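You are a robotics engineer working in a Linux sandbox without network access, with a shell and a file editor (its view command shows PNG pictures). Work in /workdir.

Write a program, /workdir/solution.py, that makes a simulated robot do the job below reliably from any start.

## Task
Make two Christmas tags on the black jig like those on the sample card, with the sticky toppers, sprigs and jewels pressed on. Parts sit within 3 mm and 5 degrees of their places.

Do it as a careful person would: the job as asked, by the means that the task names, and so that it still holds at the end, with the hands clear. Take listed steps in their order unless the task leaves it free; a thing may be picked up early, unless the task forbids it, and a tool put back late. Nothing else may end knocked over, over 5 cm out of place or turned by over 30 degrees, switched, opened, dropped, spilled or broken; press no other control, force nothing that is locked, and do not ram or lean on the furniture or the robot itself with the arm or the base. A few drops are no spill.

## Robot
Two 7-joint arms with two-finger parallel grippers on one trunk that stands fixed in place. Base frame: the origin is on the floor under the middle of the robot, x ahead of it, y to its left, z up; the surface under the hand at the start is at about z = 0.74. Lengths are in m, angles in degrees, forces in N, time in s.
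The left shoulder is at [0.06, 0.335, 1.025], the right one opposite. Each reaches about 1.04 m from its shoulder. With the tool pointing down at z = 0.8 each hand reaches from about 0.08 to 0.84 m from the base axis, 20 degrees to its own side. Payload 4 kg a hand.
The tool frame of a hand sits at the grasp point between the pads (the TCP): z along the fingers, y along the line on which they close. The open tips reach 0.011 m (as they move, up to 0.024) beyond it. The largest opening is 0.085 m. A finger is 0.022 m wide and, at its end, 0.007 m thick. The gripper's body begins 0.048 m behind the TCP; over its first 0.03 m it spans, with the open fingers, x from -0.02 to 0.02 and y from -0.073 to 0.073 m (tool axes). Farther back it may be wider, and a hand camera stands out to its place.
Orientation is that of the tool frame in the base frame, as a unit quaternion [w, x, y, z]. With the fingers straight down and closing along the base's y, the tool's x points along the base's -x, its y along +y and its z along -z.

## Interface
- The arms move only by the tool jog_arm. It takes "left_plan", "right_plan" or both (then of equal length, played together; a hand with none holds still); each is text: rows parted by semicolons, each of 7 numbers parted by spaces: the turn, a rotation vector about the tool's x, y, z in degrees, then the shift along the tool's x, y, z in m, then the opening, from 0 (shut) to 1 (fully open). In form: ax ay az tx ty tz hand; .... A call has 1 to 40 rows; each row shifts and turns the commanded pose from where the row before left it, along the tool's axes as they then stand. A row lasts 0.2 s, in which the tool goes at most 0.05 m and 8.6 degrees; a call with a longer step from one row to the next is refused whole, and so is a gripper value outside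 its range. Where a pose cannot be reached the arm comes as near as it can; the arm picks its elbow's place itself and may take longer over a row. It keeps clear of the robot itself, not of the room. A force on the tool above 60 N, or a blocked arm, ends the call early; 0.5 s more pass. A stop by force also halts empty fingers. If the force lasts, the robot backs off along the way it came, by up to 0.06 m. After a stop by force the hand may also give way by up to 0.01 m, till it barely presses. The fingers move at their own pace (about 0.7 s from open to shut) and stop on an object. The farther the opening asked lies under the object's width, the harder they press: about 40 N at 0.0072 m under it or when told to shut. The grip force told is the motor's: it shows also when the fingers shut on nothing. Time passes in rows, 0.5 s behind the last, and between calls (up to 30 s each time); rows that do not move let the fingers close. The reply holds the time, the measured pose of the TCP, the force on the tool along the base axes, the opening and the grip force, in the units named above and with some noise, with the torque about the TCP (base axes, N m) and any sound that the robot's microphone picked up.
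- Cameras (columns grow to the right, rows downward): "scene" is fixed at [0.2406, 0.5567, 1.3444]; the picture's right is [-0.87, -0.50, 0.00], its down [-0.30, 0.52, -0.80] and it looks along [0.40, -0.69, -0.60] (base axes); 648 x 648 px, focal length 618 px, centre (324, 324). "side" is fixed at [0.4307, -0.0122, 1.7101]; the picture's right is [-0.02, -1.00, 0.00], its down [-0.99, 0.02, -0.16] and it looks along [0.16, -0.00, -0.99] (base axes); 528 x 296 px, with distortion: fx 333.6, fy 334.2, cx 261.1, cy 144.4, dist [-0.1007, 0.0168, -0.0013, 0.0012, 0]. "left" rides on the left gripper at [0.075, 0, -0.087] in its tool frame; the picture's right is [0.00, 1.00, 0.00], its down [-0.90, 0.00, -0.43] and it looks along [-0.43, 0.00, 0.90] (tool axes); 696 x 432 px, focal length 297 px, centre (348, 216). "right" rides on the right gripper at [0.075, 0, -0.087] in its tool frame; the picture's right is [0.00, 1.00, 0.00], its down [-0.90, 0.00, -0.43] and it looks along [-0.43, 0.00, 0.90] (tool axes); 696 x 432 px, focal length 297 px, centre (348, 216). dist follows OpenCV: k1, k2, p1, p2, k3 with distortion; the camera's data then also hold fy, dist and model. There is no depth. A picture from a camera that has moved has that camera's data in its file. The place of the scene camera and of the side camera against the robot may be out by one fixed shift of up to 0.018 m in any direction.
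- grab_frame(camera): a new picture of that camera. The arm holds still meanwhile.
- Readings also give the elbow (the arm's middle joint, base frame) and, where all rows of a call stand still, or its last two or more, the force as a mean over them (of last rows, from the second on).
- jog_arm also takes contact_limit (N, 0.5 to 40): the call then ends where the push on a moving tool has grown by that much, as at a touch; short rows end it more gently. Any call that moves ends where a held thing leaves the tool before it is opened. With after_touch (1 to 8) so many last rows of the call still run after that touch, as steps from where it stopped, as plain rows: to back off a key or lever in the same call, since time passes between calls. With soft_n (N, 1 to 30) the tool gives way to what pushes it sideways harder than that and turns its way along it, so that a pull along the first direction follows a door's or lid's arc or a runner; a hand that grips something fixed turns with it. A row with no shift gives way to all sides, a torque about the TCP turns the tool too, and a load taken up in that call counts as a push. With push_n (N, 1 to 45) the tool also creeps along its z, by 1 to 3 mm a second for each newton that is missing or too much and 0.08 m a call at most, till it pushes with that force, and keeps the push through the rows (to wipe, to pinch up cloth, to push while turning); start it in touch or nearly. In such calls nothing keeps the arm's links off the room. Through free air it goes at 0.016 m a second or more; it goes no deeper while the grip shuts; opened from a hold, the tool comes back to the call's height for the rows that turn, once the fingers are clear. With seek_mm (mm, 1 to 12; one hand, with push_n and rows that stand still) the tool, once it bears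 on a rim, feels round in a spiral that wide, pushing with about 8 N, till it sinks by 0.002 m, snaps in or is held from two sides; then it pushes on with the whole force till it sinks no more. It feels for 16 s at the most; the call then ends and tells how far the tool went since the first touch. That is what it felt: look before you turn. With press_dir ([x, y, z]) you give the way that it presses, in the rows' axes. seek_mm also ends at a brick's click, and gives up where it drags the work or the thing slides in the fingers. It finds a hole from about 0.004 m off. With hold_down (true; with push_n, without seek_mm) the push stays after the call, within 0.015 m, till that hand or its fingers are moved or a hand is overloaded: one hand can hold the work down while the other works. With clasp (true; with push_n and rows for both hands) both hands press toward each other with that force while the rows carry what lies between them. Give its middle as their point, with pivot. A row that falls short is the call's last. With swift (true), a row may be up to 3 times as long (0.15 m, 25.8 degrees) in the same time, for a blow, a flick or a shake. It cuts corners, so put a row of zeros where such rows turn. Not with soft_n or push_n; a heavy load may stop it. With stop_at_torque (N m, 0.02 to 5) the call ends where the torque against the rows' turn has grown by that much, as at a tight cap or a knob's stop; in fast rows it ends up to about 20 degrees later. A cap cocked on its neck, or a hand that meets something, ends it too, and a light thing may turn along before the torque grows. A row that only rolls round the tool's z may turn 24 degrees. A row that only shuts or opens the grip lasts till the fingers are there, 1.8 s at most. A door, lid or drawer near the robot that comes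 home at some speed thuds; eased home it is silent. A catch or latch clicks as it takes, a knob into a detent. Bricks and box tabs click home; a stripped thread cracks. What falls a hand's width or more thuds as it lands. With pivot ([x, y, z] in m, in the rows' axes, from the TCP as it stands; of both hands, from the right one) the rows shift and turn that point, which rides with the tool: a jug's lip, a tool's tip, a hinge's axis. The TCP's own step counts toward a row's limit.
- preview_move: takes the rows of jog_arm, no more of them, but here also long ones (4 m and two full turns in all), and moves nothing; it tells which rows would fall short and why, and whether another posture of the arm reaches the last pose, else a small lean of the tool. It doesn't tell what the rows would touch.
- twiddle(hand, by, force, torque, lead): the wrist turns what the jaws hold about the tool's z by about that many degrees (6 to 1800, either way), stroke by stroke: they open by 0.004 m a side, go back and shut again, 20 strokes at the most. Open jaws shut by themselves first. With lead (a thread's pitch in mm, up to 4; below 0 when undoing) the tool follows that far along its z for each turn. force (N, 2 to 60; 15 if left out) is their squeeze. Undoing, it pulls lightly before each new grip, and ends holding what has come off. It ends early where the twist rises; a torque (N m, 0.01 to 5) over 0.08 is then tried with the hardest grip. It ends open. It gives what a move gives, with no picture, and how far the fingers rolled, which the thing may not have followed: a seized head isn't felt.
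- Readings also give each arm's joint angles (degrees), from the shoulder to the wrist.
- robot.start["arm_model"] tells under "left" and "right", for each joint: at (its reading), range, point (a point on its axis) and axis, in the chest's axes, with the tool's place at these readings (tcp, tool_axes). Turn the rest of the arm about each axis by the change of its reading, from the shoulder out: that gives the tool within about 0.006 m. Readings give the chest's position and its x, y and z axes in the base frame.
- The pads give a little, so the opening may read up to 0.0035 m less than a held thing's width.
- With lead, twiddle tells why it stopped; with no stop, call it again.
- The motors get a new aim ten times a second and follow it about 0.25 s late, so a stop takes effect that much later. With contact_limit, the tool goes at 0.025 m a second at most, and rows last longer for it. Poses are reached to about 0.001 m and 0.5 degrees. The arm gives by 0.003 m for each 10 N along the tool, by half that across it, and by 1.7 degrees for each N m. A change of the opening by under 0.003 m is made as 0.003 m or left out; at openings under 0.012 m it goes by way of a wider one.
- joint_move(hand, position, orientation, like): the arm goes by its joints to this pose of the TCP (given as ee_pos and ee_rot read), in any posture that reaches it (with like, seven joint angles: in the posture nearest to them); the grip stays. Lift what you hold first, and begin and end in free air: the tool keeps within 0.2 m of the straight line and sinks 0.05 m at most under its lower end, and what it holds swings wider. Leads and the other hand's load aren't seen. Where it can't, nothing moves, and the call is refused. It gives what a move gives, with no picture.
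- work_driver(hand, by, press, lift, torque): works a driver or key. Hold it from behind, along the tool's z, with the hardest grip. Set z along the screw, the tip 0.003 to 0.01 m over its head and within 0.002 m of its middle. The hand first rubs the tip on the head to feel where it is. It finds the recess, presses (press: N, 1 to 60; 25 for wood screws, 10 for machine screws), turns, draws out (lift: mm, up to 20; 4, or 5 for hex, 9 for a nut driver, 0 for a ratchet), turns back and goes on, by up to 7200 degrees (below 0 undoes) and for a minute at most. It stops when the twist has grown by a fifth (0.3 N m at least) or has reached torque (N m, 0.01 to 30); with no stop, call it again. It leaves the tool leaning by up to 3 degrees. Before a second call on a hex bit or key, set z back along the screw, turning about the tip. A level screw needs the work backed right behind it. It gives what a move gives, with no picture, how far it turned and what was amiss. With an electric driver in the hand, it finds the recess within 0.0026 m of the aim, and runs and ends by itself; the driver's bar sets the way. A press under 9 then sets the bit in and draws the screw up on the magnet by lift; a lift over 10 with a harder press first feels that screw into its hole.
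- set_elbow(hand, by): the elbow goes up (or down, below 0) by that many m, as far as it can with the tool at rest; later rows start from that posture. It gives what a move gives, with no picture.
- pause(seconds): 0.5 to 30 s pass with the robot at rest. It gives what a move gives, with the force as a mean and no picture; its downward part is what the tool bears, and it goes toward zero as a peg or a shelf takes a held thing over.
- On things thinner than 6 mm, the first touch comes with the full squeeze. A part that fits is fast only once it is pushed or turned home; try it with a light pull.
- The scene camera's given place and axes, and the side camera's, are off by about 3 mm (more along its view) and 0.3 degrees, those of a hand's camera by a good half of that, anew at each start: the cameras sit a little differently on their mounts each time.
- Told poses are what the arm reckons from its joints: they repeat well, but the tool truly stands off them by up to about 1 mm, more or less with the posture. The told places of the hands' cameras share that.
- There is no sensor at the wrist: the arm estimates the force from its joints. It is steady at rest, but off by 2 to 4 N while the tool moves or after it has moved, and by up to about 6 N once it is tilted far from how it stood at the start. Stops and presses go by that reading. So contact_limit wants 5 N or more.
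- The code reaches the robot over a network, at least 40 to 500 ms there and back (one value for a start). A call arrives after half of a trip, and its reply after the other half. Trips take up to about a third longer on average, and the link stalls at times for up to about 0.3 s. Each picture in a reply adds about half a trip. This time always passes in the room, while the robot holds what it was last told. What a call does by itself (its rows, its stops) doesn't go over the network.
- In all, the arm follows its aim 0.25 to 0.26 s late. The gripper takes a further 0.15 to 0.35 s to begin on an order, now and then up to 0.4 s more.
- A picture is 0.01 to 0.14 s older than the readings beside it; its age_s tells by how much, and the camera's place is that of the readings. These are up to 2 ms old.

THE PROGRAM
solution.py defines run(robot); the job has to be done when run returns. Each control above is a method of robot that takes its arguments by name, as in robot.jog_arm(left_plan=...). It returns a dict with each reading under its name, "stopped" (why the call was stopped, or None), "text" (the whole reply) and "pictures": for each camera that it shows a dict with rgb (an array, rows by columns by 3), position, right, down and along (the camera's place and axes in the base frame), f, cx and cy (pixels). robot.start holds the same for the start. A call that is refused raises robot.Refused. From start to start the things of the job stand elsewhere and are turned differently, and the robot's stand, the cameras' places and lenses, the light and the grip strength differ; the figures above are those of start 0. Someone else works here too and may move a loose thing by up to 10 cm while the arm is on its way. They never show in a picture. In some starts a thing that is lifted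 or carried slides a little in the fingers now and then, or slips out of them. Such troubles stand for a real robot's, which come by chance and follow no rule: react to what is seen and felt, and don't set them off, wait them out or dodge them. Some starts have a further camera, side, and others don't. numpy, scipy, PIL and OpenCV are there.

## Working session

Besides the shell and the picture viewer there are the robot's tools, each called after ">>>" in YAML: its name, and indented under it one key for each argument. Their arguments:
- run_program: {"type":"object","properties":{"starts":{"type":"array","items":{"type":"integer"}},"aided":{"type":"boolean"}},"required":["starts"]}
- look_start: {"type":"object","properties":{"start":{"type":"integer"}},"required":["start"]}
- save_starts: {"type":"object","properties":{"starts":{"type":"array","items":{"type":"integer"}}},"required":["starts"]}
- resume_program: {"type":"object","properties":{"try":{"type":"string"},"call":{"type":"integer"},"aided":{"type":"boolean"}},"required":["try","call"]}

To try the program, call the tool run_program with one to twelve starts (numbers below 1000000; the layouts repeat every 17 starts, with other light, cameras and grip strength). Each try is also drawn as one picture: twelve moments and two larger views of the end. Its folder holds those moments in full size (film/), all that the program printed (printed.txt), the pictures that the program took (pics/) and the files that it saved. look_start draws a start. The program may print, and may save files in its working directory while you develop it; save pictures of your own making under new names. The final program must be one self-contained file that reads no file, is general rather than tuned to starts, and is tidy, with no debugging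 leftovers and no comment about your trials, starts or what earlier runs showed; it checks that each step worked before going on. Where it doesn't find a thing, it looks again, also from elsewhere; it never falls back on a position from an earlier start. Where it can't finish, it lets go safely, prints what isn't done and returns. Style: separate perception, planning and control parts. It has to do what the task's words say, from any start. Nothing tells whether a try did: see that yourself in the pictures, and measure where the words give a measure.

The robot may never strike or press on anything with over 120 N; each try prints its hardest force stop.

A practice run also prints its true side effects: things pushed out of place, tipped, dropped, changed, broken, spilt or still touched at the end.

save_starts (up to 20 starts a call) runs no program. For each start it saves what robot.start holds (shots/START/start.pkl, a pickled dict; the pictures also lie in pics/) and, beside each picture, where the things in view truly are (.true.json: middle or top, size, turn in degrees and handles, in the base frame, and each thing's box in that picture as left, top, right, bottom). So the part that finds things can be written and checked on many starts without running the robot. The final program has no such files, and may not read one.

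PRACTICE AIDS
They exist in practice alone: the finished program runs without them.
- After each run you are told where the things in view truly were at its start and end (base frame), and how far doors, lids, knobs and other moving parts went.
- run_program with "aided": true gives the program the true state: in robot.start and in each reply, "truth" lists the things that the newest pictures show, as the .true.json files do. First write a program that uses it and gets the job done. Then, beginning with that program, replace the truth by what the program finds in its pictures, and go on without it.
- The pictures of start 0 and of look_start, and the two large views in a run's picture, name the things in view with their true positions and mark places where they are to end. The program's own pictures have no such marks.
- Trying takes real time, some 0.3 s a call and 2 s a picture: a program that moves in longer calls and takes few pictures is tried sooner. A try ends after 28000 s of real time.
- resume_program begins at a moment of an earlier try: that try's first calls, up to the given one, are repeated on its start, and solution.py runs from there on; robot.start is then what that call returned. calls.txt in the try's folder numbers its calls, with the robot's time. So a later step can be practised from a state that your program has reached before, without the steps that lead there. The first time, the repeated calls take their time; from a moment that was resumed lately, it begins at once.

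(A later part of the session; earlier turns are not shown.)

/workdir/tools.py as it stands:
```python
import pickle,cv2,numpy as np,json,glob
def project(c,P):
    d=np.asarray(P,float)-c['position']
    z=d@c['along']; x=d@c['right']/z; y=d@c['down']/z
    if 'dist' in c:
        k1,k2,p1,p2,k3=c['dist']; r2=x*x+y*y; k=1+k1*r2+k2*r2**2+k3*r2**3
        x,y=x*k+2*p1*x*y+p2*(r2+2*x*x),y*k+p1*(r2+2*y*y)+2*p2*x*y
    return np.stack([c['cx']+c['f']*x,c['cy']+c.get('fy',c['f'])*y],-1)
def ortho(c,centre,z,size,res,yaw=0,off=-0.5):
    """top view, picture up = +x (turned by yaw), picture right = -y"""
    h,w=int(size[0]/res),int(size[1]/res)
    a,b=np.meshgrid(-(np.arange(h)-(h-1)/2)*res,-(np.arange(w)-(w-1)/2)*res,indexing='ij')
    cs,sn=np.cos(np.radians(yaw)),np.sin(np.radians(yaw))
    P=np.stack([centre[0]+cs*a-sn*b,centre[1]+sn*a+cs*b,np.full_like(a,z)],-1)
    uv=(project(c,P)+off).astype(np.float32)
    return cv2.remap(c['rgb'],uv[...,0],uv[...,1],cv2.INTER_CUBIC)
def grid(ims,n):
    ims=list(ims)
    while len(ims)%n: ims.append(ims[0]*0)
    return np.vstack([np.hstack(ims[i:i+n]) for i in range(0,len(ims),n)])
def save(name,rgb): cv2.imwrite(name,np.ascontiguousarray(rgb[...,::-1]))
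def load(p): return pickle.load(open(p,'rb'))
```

```bash
cd /workdir; grep TOUCH runs/004_start11/printed.txt; head -12 runs/004_start11/printed.txt; ls runs/004_start11/*.pkl | xargs -n1 basename | tr '\n' ' '; python3 -c "
from tools import *
ims=[]
for n,c in [('sb',(0.69,-0.065)),('sr',(0.69,0.015))]:
  for y in [0,90,180,270]:
    try: d=load(f'runs/004_start11/{n}_{y}.pkl')
    except: continue
    ims.append(ortho(d['pictures']['right'],c,0.748,(0.125,0.075),0.0002))
save('tmp/m.png',grid(ims,4))
"
```

```text
TOUCH 0.085 [0.4192, -0.049, 0.7507] 0.0852 [-2.3, -0.7, 1.8]
TOUCH2 0.085 [0.4194, -0.0489, 0.7508] 0.0852 [-2.1, -0.5, 1.1]
TOUCH 0.07 [0.4195, -0.0504, 0.7564] 0.0703 [-1.2, -1.0, 2.1]
TOUCH2 0.07 [0.4196, -0.0506, 0.7564] 0.0703 [-1.2, -1.2, 1.9]
TOUCH 0.058 [0.4209, -0.0502, 0.7597] 0.0583 [-0.8, -1.3, 1.0]
TOUCH2 0.058 [0.4209, -0.0499, 0.7597] 0.0583 [-0.9, -1.5, 1.2]
TOUCH 0.05 [0.4205, -0.0502, 0.761] 0.0504 [-1.0, -2.0, 2.1]
TOUCH2 0.05 [0.4205, -0.0501, 0.761] 0.0504 [-1.0, -1.8, 1.7]
TOUCH 0.035 [0.4199, -0.0503, 0.7634] 0.0353 [-2.7, -0.2, 0.6]
TOUCH2 0.035 [0.4199, -0.0504, 0.7634] 0.0353 [-2.8, -0.3, 0.1]
TOUCH 0.022 [0.4202, -0.0501, 0.764] 0.0223 [-1.2, -0.4, 1.9]
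TOUCH2 0.022 [0.4202, -0.05, 0.7641] 0.0223 [-1.2, -0.3, 1.6]
TOUCH 0.012 [0.4199, -0.0502, 0.7643] 0.012 [-0.9, -0.5, 2.3]
TOUCH2 0.012 [0.42, -0.05, 0.7643] 0.0125 [-0.9, -0.2, 1.7]
TOUCH 0.0 [0.4203, -0.0497, 0.7641] 0.0 [-0.3, -1.9, 1.6]
TOUCH2 0.0 [0.4203, -0.0496, 0.7641] 0.0 [-0.5, -1.8, 1.2]
left to [0.35 0.52 1.05] err mm [ 1.4 -0.3  0.3] rot [0. 0. 0.] F [0.4, 1.0, 1.5] w 0.0852 0.0 None t 3.0 []
right to [ 0.42 -0.05  0.85] err mm [ 0.2 -0.4  0.2] rot [0. 0. 0.] F [-0.9, -0.2, 0.1] w 0.0852 0.0 None t 5.9 []
right to [ 0.42  -0.05   0.772] err mm [ 0.4  0.7 -0.9] rot [0. 0. 0.] F [-1.2, -2.6, 0.3] w 0.0852 0.2 None t 8.6 []
right to [ 0.42  -0.05   0.742] err mm [-0.8  1.   8.7] rot [0. 0. 0.] F [-2.3, -0.7, 1.8] w 0.0852 0.7 stopped in row 14 (right hand): the force on the tool changed by as much as was asked; the commanded pose now lies on the row's line, as far along as the tool got t 12.0 []
TOUCH 0.085 [0.4192, -0.049, 0.7507] 0.0852 [-2.3, -0.7, 1.8]
TOUCH2 0.085 [0.4194, -0.0489, 0.7508] 0.0852 [-2.1, -0.5, 1.1]
right to [ 0.42  -0.05   0.772] err mm [ 0.2 -0.4  0.3] rot [ 0.11 -0.11  0.  ] F [-1.8, -1.1, -1.6] w 0.0852 0.0 None t 14.0 []
right to [ 0.42  -0.05   0.772] err mm [ 0.1 -0.4  0.2] rot [0. 0. 0.] F [-1.8, -1.1, -1.4] w 0.0703 0.1 None t 15.7 []
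right to [ 0.42  -0.05   0.742] err mm [-0.5 -0.4 14.4] rot [0. 0. 0.] F [-1.2, -1.0, 2.1] w 0.0703 0.1 stopped in row 10 (right hand): the force on the tool changed by as much as was asked; the commanded pose now lies on the row's line, as far along as the tool got t 18.3 []
TOUCH 0.07 [0.4195, -0.0504, 0.7564] 0.0703 [-1.2, -1.0, 2.1]
TOUCH2 0.07 [0.4196, -0.0506, 0.7564] 0.0703 [-1.2, -1.2, 1.9]
right to [ 0.42  -0.05   0.772] err mm [0.  0.4 0.5] rot [ 0.11 -0.11  0.  ] F [-1.3, -1.5, -1.1] w 0.0703 0.2 None t 20.1 []
berry_0.pkl berry_180.pkl berry_270.pkl berry_90.pkl btag_0.pkl btag_180.pkl btag_270.pkl btag_90.pkl fing_00.pkl fing_12.pkl fing_22.pkl fing_35.pkl fing_50.pkl fing_58.pkl fing_70.pkl fing_85.pkl fir_180.pkl fir_90.pkl gj_0.pkl gj_180.pkl gj_270.pkl gj_90.pkl gtop_0.pkl gtop_180.pkl gtop_270.pkl gtop_90.pkl jig_0.pkl jig_180.pkl jig_270.pkl jig_90.pkl rtag_180.pkl rtag_90.pkl sb_0.pkl sb_180.pkl sb_270.pkl sb_90.pkl sr_180.pkl sr_90.pkl wtop_0.pkl wtop_180.pkl wtop_270.pkl wtop_90.pkl 
```

View /workdir/tmp/m.png

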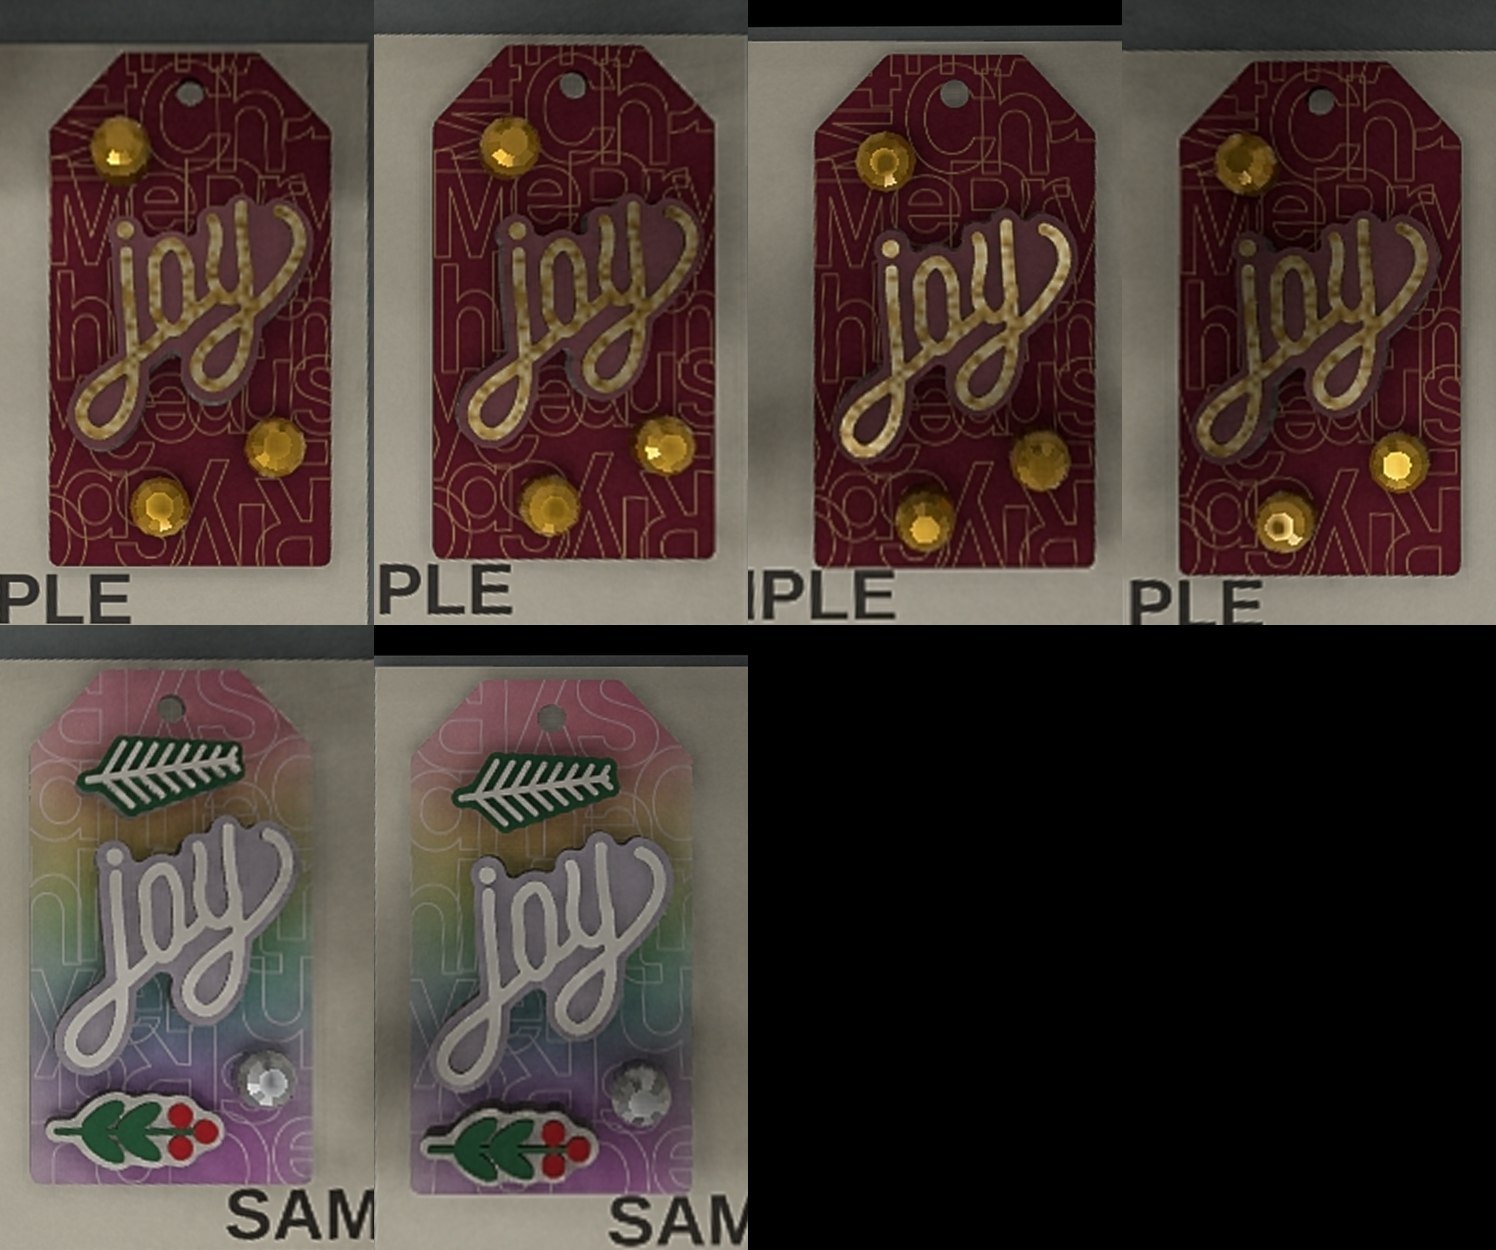

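```bash
cd /workdir; cat > ba.py <<'EOF'
from tools import *
import itertools,os
from scipy.spatial.transform import Rotation as Rot
from scipy.optimize import least_squares
from scipy.sparse import lil_matrix
D='runs/004_start11/'
groups={'jig':((0.525,-0.035),0.745,(0.15,0.19)),'sample':((0.685,-0.025),0.748,(0.13,0.17)),'gtop':((0.508,-0.237),0.767,(0.07,0.07)),'btag':((0.659,-0.264),0.764,(0.12,0.07)),'wtop':((0.418,0.142),0.767,(0.07,0.07)),'berry':((0.552,0.123),0.767,(0.03,0.045)),'fir':((0.607,0.133),0.767,(0.03,0.045)),'rtag':((0.561,0.198),0.764,(0.12,0.08))}
views={os.path.basename(f)[:-4]:load(f)['pictures']['right'] for f in sorted(glob.glob(D+'*.pkl')) if 'fing' not in f}
names=list(views)
fm=np.max([load(D+'fing_85.pkl')['pictures']['right']['rgb'].max(2)],0)
mask=np.ones((432,696),np.uint8)
cv2.fillPoly(mask,[np.array([[0,340],[160,330],[215,250],[255,250],[255,400],[445,400],[445,250],[490,250],[540,330],[696,340],[696,432],[0,432]])],0)
res=0.0003
obs=[];pts=[];pg=[]
for g,(c,z,size) in groups.items():
    O={}
    for n,v in views.items():
        if np.linalg.norm(v['position']-[*c,z])>0.22 or (np.array([*c,z])-v['position'])@v['along']<0.05: continue
        m=ortho({**v,'rgb':mask*255},c,z,size,res)>250
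        if m.mean()<0.5: continue
        im=cv2.cvtColor(ortho(v,c,z,size,res),cv2.COLOR_RGB2GRAY).astype(np.float32)
        O[n]=(cv2.GaussianBlur(im,(0,0),0.8),cv2.erode(m.astype(np.uint8),np.ones((25,25),np.uint8)))
    ref=max(O,key=lambda n:O[n][1].mean()-5*np.linalg.norm(views[n]['position'][:2]-c))
    h,w=O[ref][0].shape
    k=cv2.goodFeaturesToTrack(O[ref][0],80,0.02,10,mask=O[ref][1],blockSize=7)[:,0].astype(int)
    cnt=0
    for x,y in k:
        r=9;S=22
        if x<r or y<r or x>=w-r or y>=h-r: continue
        T=O[ref][0][y-r:y+r+1,x-r:x+r+1]; tr=[]
        for n,(im,m) in O.items():
            x0,y0=max(0,x-r-S),max(0,y-r-S)
            s=cv2.matchTemplate(im[y0:y+r+S+1,x0:x+r+S+1],T,cv2.TM_CCOEFF_NORMED)
            j,i=np.unravel_index(s.argmax(),s.shape)
            if s[j,i]<0.85 or j==0 or i==0 or j==s.shape[0]-1 or i==s.shape[1]-1: continue
            di=0.5*(s[j,i-1]-s[j,i+1])/(s[j,i-1]-2*s[j,i]+s[j,i+1]);dj=0.5*(s[j-1,i]-s[j+1,i])/(s[j-1,i]-2*s[j,i]+s[j+1,i])
            px,py=x0+i+r+di,y0+j+r+dj
            if not m[int(py),int(px)]: continue
            P=np.array([c[0]-(py-(h-1)/2)*res,c[1]-(px-(w-1)/2)*res,z])
            tr.append((names.index(n),project(views[n],P)))
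        if len(tr)>=3:
            for vi,uv in tr: obs.append((vi,len(pts),*uv))
            pts.append([c[0]-(y-(h-1)/2)*res,c[1]-(x-(w-1)/2)*res,z]);pg.append(g);cnt+=1
    print(g,list(O),cnt)
obs=np.array(obs);pts=np.array(pts);pg=np.array(pg);vi=obs[:,0].astype(int);pi=obs[:,1].astype(int)
V=len(names);R0=np.array([Rot.from_matrix(np.c_[views[n]['right'],views[n]['down'],views[n]['along']]).as_matrix() for n in names]);C0=np.array([views[n]['position'] for n in names])
def cams(x):
    m=x[:6];d=x[6:6+6*V].reshape(V,6)
    R=R0@Rot.from_rotvec(np.radians(m[3:]+d[:,3:])).as_matrix()
    return C0+R0@m[:3]*1e-3+d[:,:3]*1e-3,R
def f(x):
    C,R=cams(x);P=pts+x[6+6*V:].reshape(-1,3)*1e-3
    q=np.einsum('nij,ni->nj',R[vi],P[pi]-C[vi])
    e=(q[:,:2]/q[:,2:]*296.7+[348,216]-obs[:,2:])/0.25
    n=np.linalg.norm(e,axis=1,keepdims=True); e=e*np.sqrt(np.log1p(n**2/2)*2)/np.maximum(n,1e-9)
    d=x[6:6+6*V].reshape(V,6)
    return np.r_[e.ravel(),(d/[.4,.4,.4,.06,.06,.06]).ravel(),x[:6]/[3,3,3,.3,.3,.3]]
N=6+6*V+3*len(pts);S=lil_matrix((2*len(obs)+6*V+6,N),dtype=int)
for k in range(len(obs)):
    S[2*k:2*k+2,:6]=1;S[2*k:2*k+2,6+6*vi[k]:12+6*vi[k]]=1;S[2*k:2*k+2,6+6*V+3*pi[k]:9+6*V+3*pi[k]]=1
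for k in range(6*V):S[2*len(obs)+k,6+k]=1
for k in range(6):S[2*len(obs)+6*V+k,k]=1
r=least_squares(f,np.zeros(N),jac_sparsity=S,x_scale='jac',max_nfev=150)
x=r.x;print('mount',x[:6].round(2),'med res px',np.median(abs(r.fun[:2*len(obs)]))*.25)
for n,d in zip(names,x[6:6+6*V].reshape(V,6)):print(n,d.round(2))
P=pts+x[6+6*V:].reshape(-1,3)*1e-3
for g in groups: print(g,np.sort((P[pg==g,2]*1e3-700).round(1)))
C,R=cams(x)
for i,n in enumerate(names): views[n].update(position=C[i],right=R[i][:,0],down=R[i][:,1],along=R[i][:,2])
pickle.dump(views,open('tmp/views11.pkl','wb'))
EOF
time python3 ba.py
```

```text
jig ['berry_180', 'jig_0', 'jig_180', 'jig_270', 'jig_90'] 42
sample ['jig_270', 'sb_0', 'sb_180', 'sb_270', 'sb_90', 'sr_180', 'sr_90'] 75
gtop ['btag_270', 'gj_180', 'gj_270', 'gj_90', 'gtop_0', 'gtop_180', 'gtop_270', 'gtop_90'] 48
btag ['btag_0', 'btag_180', 'btag_270', 'btag_90', 'gj_90', 'gtop_90'] 79
wtop ['berry_270', 'rtag_90', 'wtop_0', 'wtop_180', 'wtop_270', 'wtop_90'] 49
berry ['berry_0', 'berry_180', 'berry_270', 'berry_90', 'fir_180', 'fir_90', 'jig_0', 'rtag_180', 'rtag_90', 'wtop_90'] 21
fir ['berry_0', 'berry_180', 'berry_270', 'berry_90', 'fir_180', 'fir_90', 'rtag_180', 'rtag_90'] 23
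rtag ['berry_0', 'berry_180', 'berry_270', 'fir_180', 'rtag_180', 'rtag_90', 'wtop_270'] 77
mount [-1.98 -1.13 -1.33 -0.05  0.08 -0.03] med res px 0.05419758446763925
berry_0 [ 0.    0.03  0.05  0.01 -0.01  0.02]
berry_180 [-0.04  0.12 -0.01  0.02  0.01  0.02]
berry_270 [ 0.03 -0.12  0.04 -0.    0.01  0.01]
berry_90 [-0.07 -0.07 -0.17  0.   -0.02  0.01]
btag_0 [-0.14  0.03 -0.21  0.01 -0.01  0.01]
btag_180 [ 0.1   0.01 -0.14 -0.01 -0.01  0.  ]
btag_270 [ 0.07  0.1   0.07  0.    0.02 -0.01]
btag_90 [ 0.07 -0.    0.11  0.    0.    0.03]
fir_180 [ 0.2  -0.05 -0.04  0.01 -0.01  0.  ]
fir_90 [ 0.12 -0.11 -0.16 -0.01  0.    0.  ]
gj_0 [0. 0. 0. 0. 0. 0.]
gj_180 [-0.02 -0.1  -0.04  0.01  0.    0.  ]
gj_270 [-0.06  0.06 -0.08  0.   -0.    0.02]
gj_90 [-0.03 -0.03 -0.12 -0.    0.01 -0.  ]
gtop_0 [-0.05  0.06  0.05  0.    0.   -0.02]
gtop_180 [ 0.01  0.06  0.    0.01 -0.   -0.02]
gtop_270 [ 0.18 -0.05  0.24 -0.01 -0.01  0.02]
gtop_90 [-0.13 -0.12  0.12 -0.01  0.02 -0.01]
jig_0 [ 0.05  0.18 -0.18  0.   -0.03  0.01]
jig_180 [-0.06 -0.12  0.14 -0.02 -0.03 -0.01]
jig_270 [-0.01  0.1   0.14 -0.01 -0.01 -0.04]
jig_90 [ 0.1  -0.16 -0.08 -0.    0.01  0.  ]
rtag_180 [-0.08  0.    0.1   0.02  0.    0.  ]
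rtag_90 [ 0.13 -0.09 -0.12  0.   -0.04 -0.01]
sb_0 [-0.06  0.02 -0.19 -0.01  0.02 -0.01]
sb_180 [ 0.01 -0.11  0.05 -0.    0.03 -0.01]
sb_270 [-0.18  0.08 -0.1   0.01 -0.   -0.02]
sb_90 [ 0.05 -0.05 -0.15  0.02 -0.    0.01]
sr_180 [-0.01 -0.02  0.07  0.    0.01 -0.  ]
sr_90 [-0.02  0.23 -0.13 -0.01 -0.02  0.01]
wtop_0 [-0.07 -0.22  0.15 -0.02  0.   -0.03]
wtop_180 [ 0.05  0.17  0.11 -0.   -0.02  0.01]
wtop_270 [ 0.12  0.    0.26  0.    0.03 -0.03]
wtop_90 [-0.28  0.17  0.23 -0.    0.06  0.03]
jig [38.  44.9 48.7 48.7 48.7 48.7 48.8 48.8 48.9 48.9 48.9 48.9 48.9 48.9
 48.9 48.9 49.  49.  49.  49.  49.  49.  49.  49.  49.1 49.1 49.1 49.1
 49.1 49.1 49.1 49.1 49.1 49.2 49.2 49.2 49.2 49.2 49.3 49.4 56.2 59.3]
sample [41.1 42.7 42.7 42.7 42.7 42.7 42.8 42.8 42.8 42.8 42.8 42.8 42.8 42.8
 42.8 42.8 42.8 42.8 42.8 42.8 42.8 42.9 42.9 43.  43.  43.4 44.  44.1
 44.3 44.5 44.5 44.6 44.6 44.7 44.8 44.8 44.8 44.8 46.8 47.2 48.8 48.9
 49.  49.1 49.1 49.1 49.1 49.2 49.2 49.2 49.3 49.4 49.5 49.5 49.5 49.5
 49.6 49.6 49.6 49.7 49.7 49.7 49.7 49.7 49.7 49.7 49.8 49.8 49.8 49.8
 49.8 49.9 49.9 49.9 49.9]
gtop [67.9 67.9 68.  68.  68.  68.1 68.1 68.1 68.1 68.1 68.1 68.1 68.1 68.1
 68.1 68.1 68.1 68.1 68.1 68.1 68.1 68.1 68.1 68.1 68.1 68.1 68.1 68.1
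 68.1 68.1 68.1 68.1 68.1 68.1 68.1 68.1 68.1 68.1 68.2 68.2 68.2 68.2
 68.2 68.2 68.2 68.2 68.2 68.2]
btag [64.5 64.5 64.6 64.6 64.6 64.6 64.6 64.6 64.6 64.6 64.6 64.6 64.6 64.6
 64.6 64.6 64.6 64.6 64.6 64.6 64.6 64.7 64.7 64.7 64.7 64.7 64.7 64.7
 64.7 64.7 64.7 64.7 64.7 64.7 64.7 64.7 64.7 64.7 64.7 64.7 64.7 64.7
 64.7 64.7 64.7 64.7 64.7 64.7 64.7 64.7 64.7 64.7 64.7 64.7 64.7 64.7
 64.7 64.7 64.7 64.7 64.7 64.7 64.7 64.7 64.7 64.8 64.8 64.8 64.8 64.8
 64.8 64.8 64.8 64.8 64.8 64.8 64.8 64.8 64.9]
wtop [62.4 66.5 66.5 67.1 67.2 67.2 67.2 67.5 67.7 67.8 67.9 67.9 68.  68.
 68.  68.1 68.1 68.1 68.2 68.2 68.2 68.2 68.2 68.2 68.2 68.2 68.2 68.2
 68.2 68.2 68.3 68.3 68.3 68.3 68.3 68.3 68.3 68.3 68.3 68.3 68.3 68.3
 68.3 68.3 68.4 68.4 68.4 68.5 68.6]
berry [66.7 66.9 67.  67.1 67.1 67.1 67.1 67.1 67.2 67.2 67.2 67.3 67.3 67.3
 67.3 67.3 67.3 67.3 67.3 67.4 67.4]
fir [63.8 63.8 67.3 67.3 67.5 67.6 67.6 67.6 67.6 67.6 67.7 67.7 67.7 67.8
 67.8 67.8 67.8 67.8 67.8 67.8 67.8 67.8 68.1]
rtag [64.6 64.6 64.6 64.6 64.7 64.7 64.7 64.7 64.7 64.7 64.7 64.7 64.7 64.7
 64.7 64.7 64.8 64.8 64.8 64.8 64.8 64.8 64.8 64.8 64.8 64.8 64.8 64.8
 64.8 64.8 64.8 64.8 64.8 64.8 64.8 64.8 64.8 64.8 64.8 64.8 64.8 64.8
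 64.8 64.8 64.8 64.8 64.8 64.8 64.8 64.8 64.8 64.8 64.8 64.8 64.8 64.8
 64.8 64.8 64.8 64.8 64.8 64.8 64.8 64.9 64.9 64.9 64.9 64.9 64.9 64.9
 64.9 64.9 64.9 64.9 64.9 64.9 64.9]
real	0m2.348s
user	0m2.185s
sys	0m0.366s
```

```bash
cd /workdir; python3 -c "
from tools import *
V=load('tmp/views11.pkl')
for v in V.values(): v['position']=v['position']-[0,0,0.0007]
pickle.dump(V,open('tmp/v11.pkl','wb'))
ims=[ortho(V[n],(0.525,-0.035),0.7483,(0.15,0.19),0.00025) for n in ['jig_0','jig_90','jig_180','jig_270']]
save('tmp/m.png',grid(ims,2))
for n in ['jig_0','jig_90','jig_180','jig_270']: print(V[n]['position'])
"
```

```text
[ 0.48434458 -0.03629445  0.88783021]
[0.52362053 0.00504185 0.88862593]
[ 0.56553772 -0.03403779  0.88885532]
[ 0.52708256 -0.07548892  0.8881391 ]
```

View /workdir/tmp/m.png

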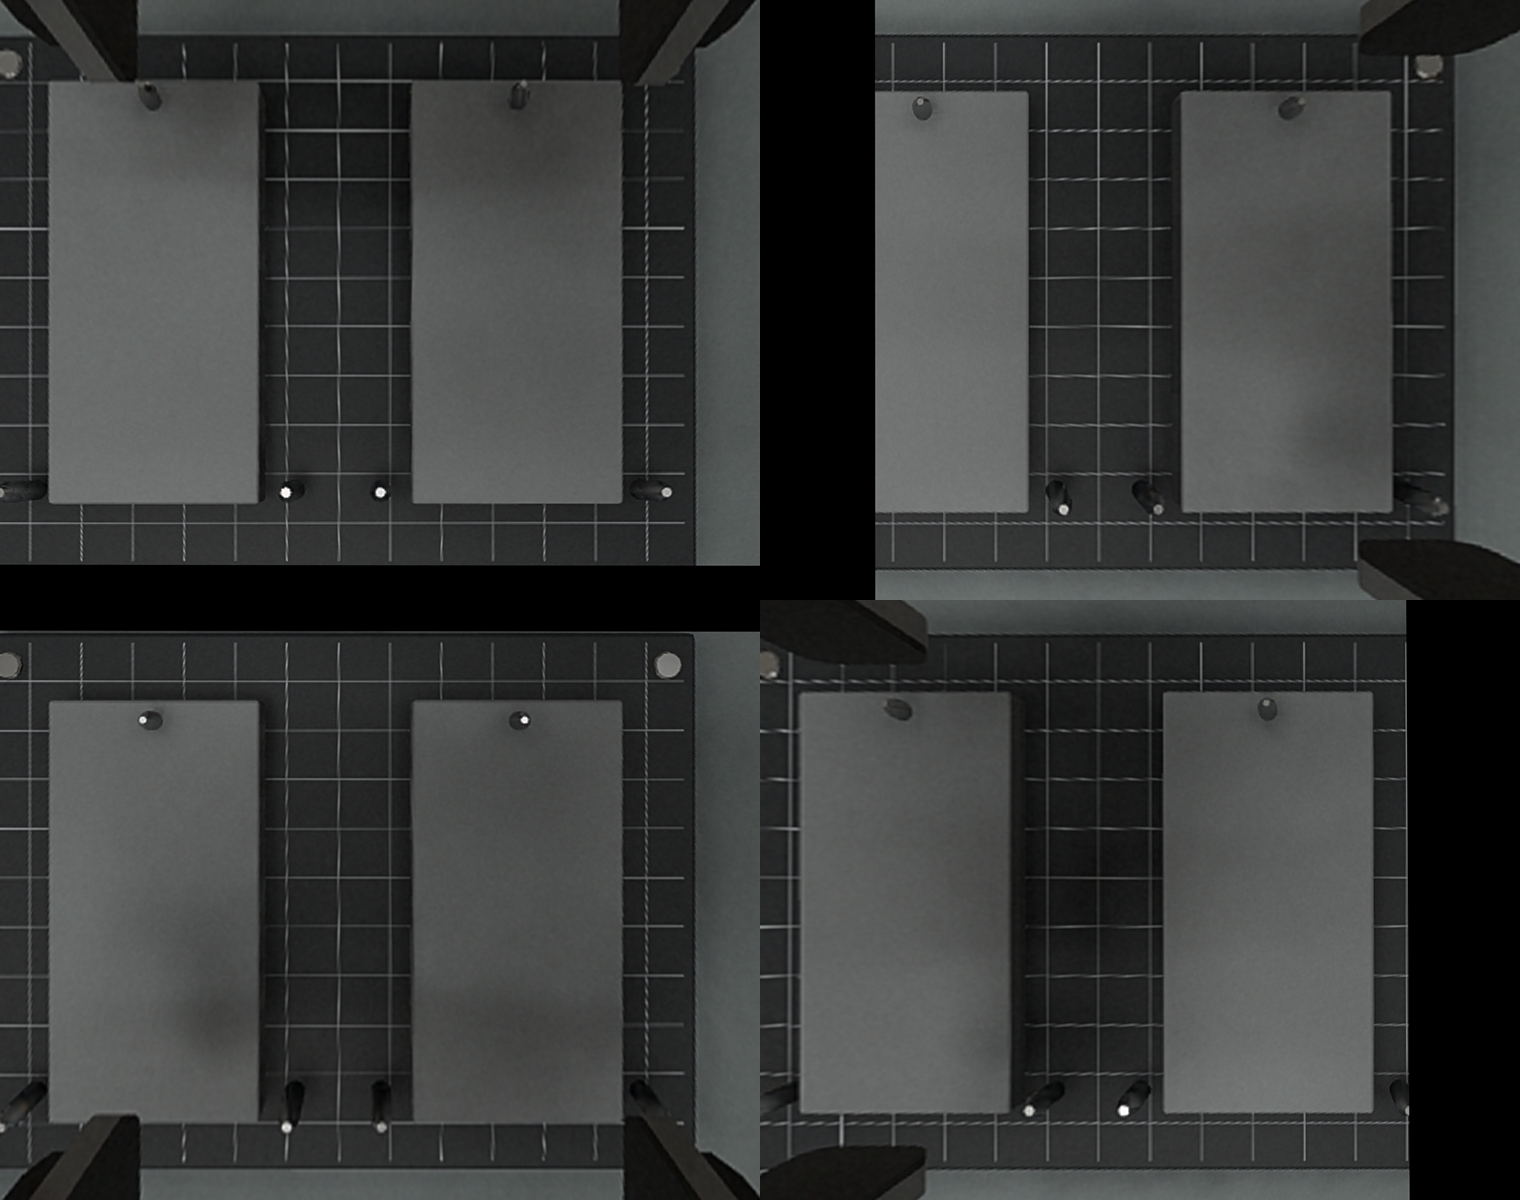

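```bash
cd /workdir; cat > tmp/jigm.py <<'EOF'
import sys; sys.path.insert(0,'.')
from tools import *
V=load('tmp/v11.pkl')
c=(0.525,-0.035);res=0.0002
def edge(prof,coords,guess,sgn):
    g=np.gradient(prof)*sgn; m=abs(coords-guess)<0.002
    i=np.argmax(np.where(m,g,-1e9)); w=np.clip(g[i-3:i+4],0,None); return (coords[i-3:i+4]*w).sum()/w.sum()
for z in [0.756,0.7565]:
  for n in ['jig_0','jig_90','jig_180','jig_270']:
    im=ortho(V[n],c,z,(0.15,0.19),res).mean(2);h,w=im.shape
    X=c[0]-(np.arange(h)-(h-1)/2)*res;Y=c[1]-(np.arange(w)-(w-1)/2)*res
    py=im[(X>0.51)&(X<0.54)].mean(0)
    px=im[:,(Y<-0.055)&(Y>-0.068)].mean(1)
    print(z,n,[round(edge(py,Y,g,s)*1e3,2) for g,s in [(0.043,1),(-0.007,-1),(-0.042,1),(-0.092,-1)]],[round(edge(px,X,g,s)*1e3,2) for g,s in [(0.574,1),(0.475,-1)]])
# triangulate points given in the z=0.7483 ortho (res .25mm)
def tri(obs):
    A=np.zeros((3,3));b=np.zeros(3)
    for n,(u,v) in obs.items():
        P=np.array([c[0]-(v-299.5)*.00025,c[1]-(u-379.5)*.00025,0.7483]);d=P-V[n]['position'];d/=np.linalg.norm(d)
        M=np.eye(3)-np.outer(d,d);A+=M;b+=M@P
    return (np.linalg.solve(A,b)*1e3).round(1)
print('guide top',tri({'jig_0':(286,492),'jig_90':(303,509),'jig_180':(286.5,526.5),'jig_270':(269.5,510)}))
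print('guide top',tri({'jig_0':(380,492),'jig_90':(398,509),'jig_180':(381,526.5),'jig_270':(364,510)}))
print('guide top',tri({'jig_0':(666,492),'jig_90':(683,509)}))
print('pin top',tri({'jig_0':(524,85),'jig_90':(541,101),'jig_180':(524,119.5),'jig_270':(506,103)}))
print('pin top',tri({'jig_0':(143,85),'jig_90':(160.5,101),'jig_180':(143,119.5),'jig_270':(126,103)}))
ims=[ortho(V[n],(0.570,-0.067),0.756,(0.025,0.025),0.00008) for n in ['jig_0','jig_90','jig_180','jig_270']]
ims+=[ortho(V[n],(0.478,-0.025),0.756,(0.025,0.05),0.00008) for n in ['jig_0','berry_180']]
r=[np.hstack(ims[:4]),np.hstack(ims[4:])[:,:1248]]
save('tmp/m.png',(np.vstack(r)*1.8).clip(0,255).astype(np.uint8))
EOF
python3 tmp/jigm.py
```

```text
0.756 jig_0 [np.float64(43.18), np.float64(-6.35), np.float64(-42.57), np.float64(-92.3)] [np.float64(574.69), np.float64(474.65)]
0.756 jig_90 [np.float64(nan), np.float64(-6.43), np.float64(-42.62), np.float64(-92.42)] [np.float64(574.28), np.float64(474.71)]
0.756 jig_180 [np.float64(43.27), np.float64(-6.28), np.float64(-42.74), np.float64(-92.26)] [np.float64(574.4), np.float64(474.21)]
0.756 jig_270 [np.float64(43.07), np.float64(-6.52), np.float64(-42.73), np.float64(-92.35)] [np.float64(574.3), np.float64(474.8)]
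0.7565 jig_0 [np.float64(42.89), np.float64(-6.47), np.float64(-42.55), np.float64(-92.08)] [np.float64(574.36), np.float64(474.68)]
0.7565 jig_90 [np.float64(nan), np.float64(-6.4), np.float64(-42.46), np.float64(-92.05)] [np.float64(574.09), np.float64(474.89)]
0.7565 jig_180 [np.float64(42.97), np.float64(-6.4), np.float64(-42.72), np.float64(-92.04)] [np.float64(574.33), np.float64(474.57)]
0.7565 jig_270 [np.float64(42.64), np.float64(-6.84), np.float64(-42.86), np.float64(-92.26)] [np.float64(574.12), np.float64(475.0)]
guide top [477.5 -13.9 761.6]
guide top [477.6 -35.3 761.7]
guide top [477.6 -99.8 761.8]
pin top [569.6 -67.6 761.9]
pin top [569.6  18.4 761.8]/workdir/tmp/jigm.py:7: RuntimeWarning: invalid value encountered in scalar divide
  i=np.argmax(np.where(m,g,-1e9)); w=np.clip(g[i-3:i+4],0,None); return (coords[i-3:i+4]*w).sum()/w.sum()
```

View /workdir/tmp/m.png

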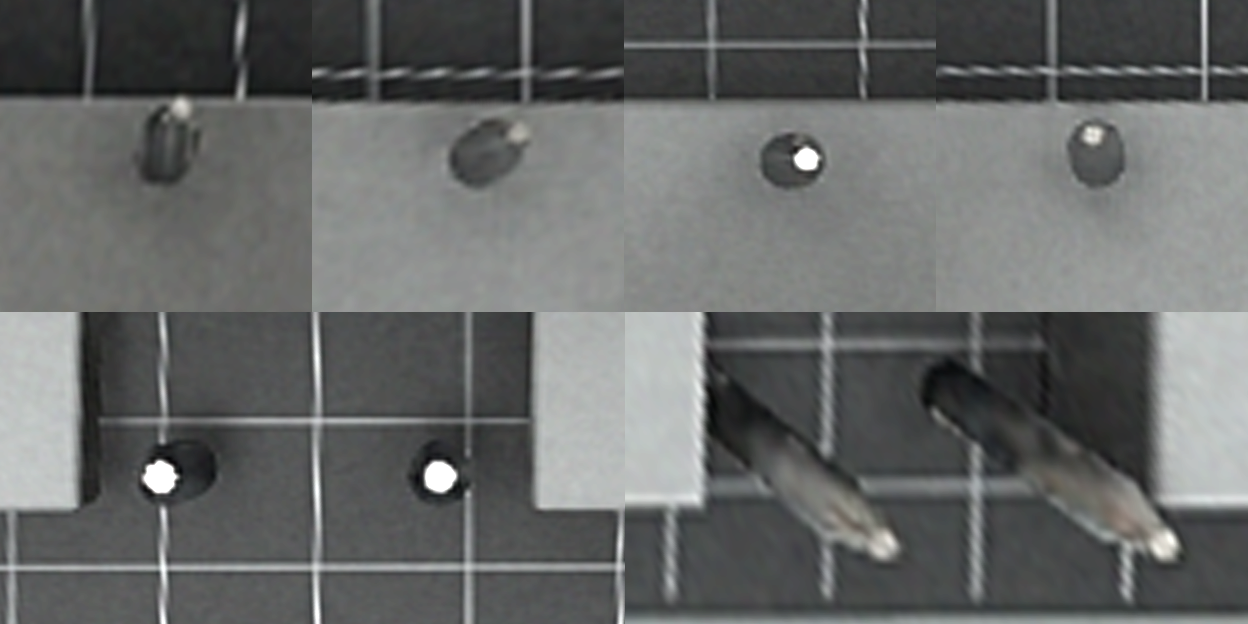

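```bash
cd /workdir; cat > tmp/parts.py <<'EOF'
import sys; sys.path.insert(0,'.')
from tools import *
V=load('tmp/v11.pkl')
def med(ns,c,z,size,res,yaw): return np.median([ortho(V[n],c,z,size,res,yaw) for n in ns],0).astype(np.uint8)
def rule(im,res,step=0.005):
    im=im.copy();h,w=im.shape[:2]
    for k in range(-20,21):
        y=int(round((h-1)/2-k*step/res));x=int(round((w-1)/2-k*step/res))
        for j in range(-20,21):
            x=int(round((w-1)/2-j*step/res))
            if 0<=y<h and 0<=x<w: cv2.circle(im,(x,y),2 if j==k==0 else 1,(0,255,255),-1)
    return im
if __name__=='__main__':
    a=med(['gtop_0','gtop_90','gtop_180','gtop_270'],(0.508,-0.237),0.7674,(0.064,0.064),0.00008,2)
    b=med(['wtop_0','wtop_90','wtop_180','wtop_270'],(0.418,0.142),0.7674,(0.064,0.064),0.00008,9)
    c=med(['berry_0','berry_90','berry_180','berry_270'],(0.552,0.123),0.7666,(0.02,0.04),0.00005,9)
    d=med(['fir_90','fir_180','berry_180','berry_90','berry_270'],(0.607,0.133),0.767,(0.02,0.04),0.00005,9)
    save('tmp/m.png',np.vstack([np.hstack([rule(a,.00008),rule(b,.00008)]),np.hstack([rule(c,.00005),rule(d,.00005)])]))
EOF
python3 tmp/parts.py
```

```text
(no output)
```

View /workdir/tmp/m.png

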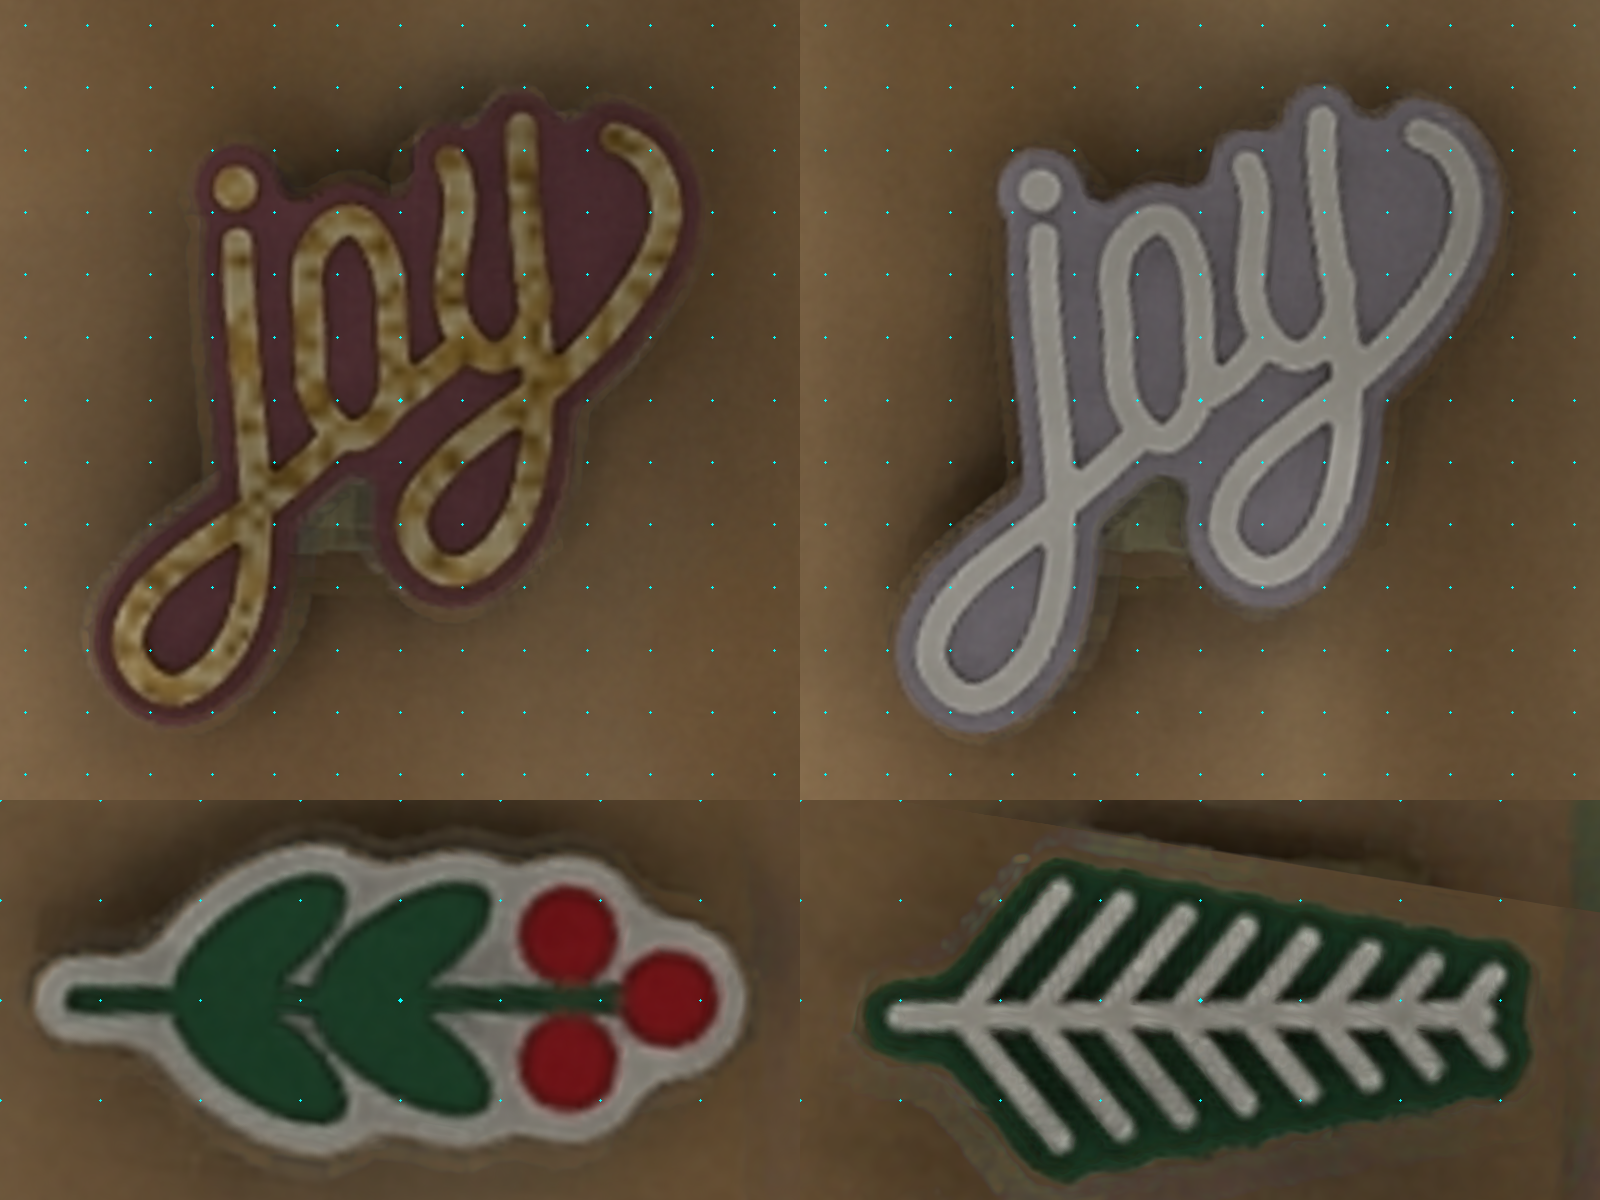

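```bash
cd /workdir; cat > tmp/prof.py <<'EOF'
import sys; sys.path.insert(0,'.')
from tools import *
V=load('tmp/v11.pkl')
def lookat(c,P,half,n=300):
    P=np.array(P);d=P-c['position'];d/=np.linalg.norm(d)
    r=np.cross(d,[0,0,1]);r/=np.linalg.norm(r);dn=np.cross(d,r)
    s=np.linspace(-half,half,n);Q=P+s[None,:,None]*r+s[:,None,None]*dn
    uv=(project(c,Q)-.5).astype(np.float32)
    im=cv2.remap(c['rgb'],uv[...,0],uv[...,1],cv2.INTER_CUBIC)
    im=(im*1.5).clip(0,255).astype(np.uint8)
    cv2.putText(im,'el %.0f'%np.degrees(np.arcsin(-d[2])),(5,15),0,.5,(255,255,255),1)
    return im
def best(P,k):
    o=[]
    for n,c in V.items():
        d=np.array(P)-c['position']
        if d@c['along']<0.03: continue
        u,v=project(c,P)
        if not(30<u<666 and 25<v<330) or (v>240 and not 270<u<430) : continue
        L=np.linalg.norm(d)
        if L<0.22:o.append((-d[2]/L,n))
    return [n for _,n in sorted(o)[:k]]
ims=[]
for P,h in [((0.581,-0.194,0.764),0.012),((0.636,-0.192,0.764),0.012),((0.498,0.114,0.764),0.012),((0.552,0.123,0.764),0.02),((0.418,0.142,0.764),0.032)]:
    b=best(P,4);ims+=[lookat(V[n],P,h) for n in (b+b)[:4]]
save('tmp/m.png',grid(ims,4))
ims=[load('runs/004_start11/fing_%s.pkl'%w)['pictures']['right']['rgb'][200:,130:566] for w in ['85','70','58','50','35','22','12','00']]
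save('tmp/m2.png',(255*(grid(ims,3)/255)**0.6).astype(np.uint8))
EOF
python3 tmp/prof.py
```

```text
(no output)
```

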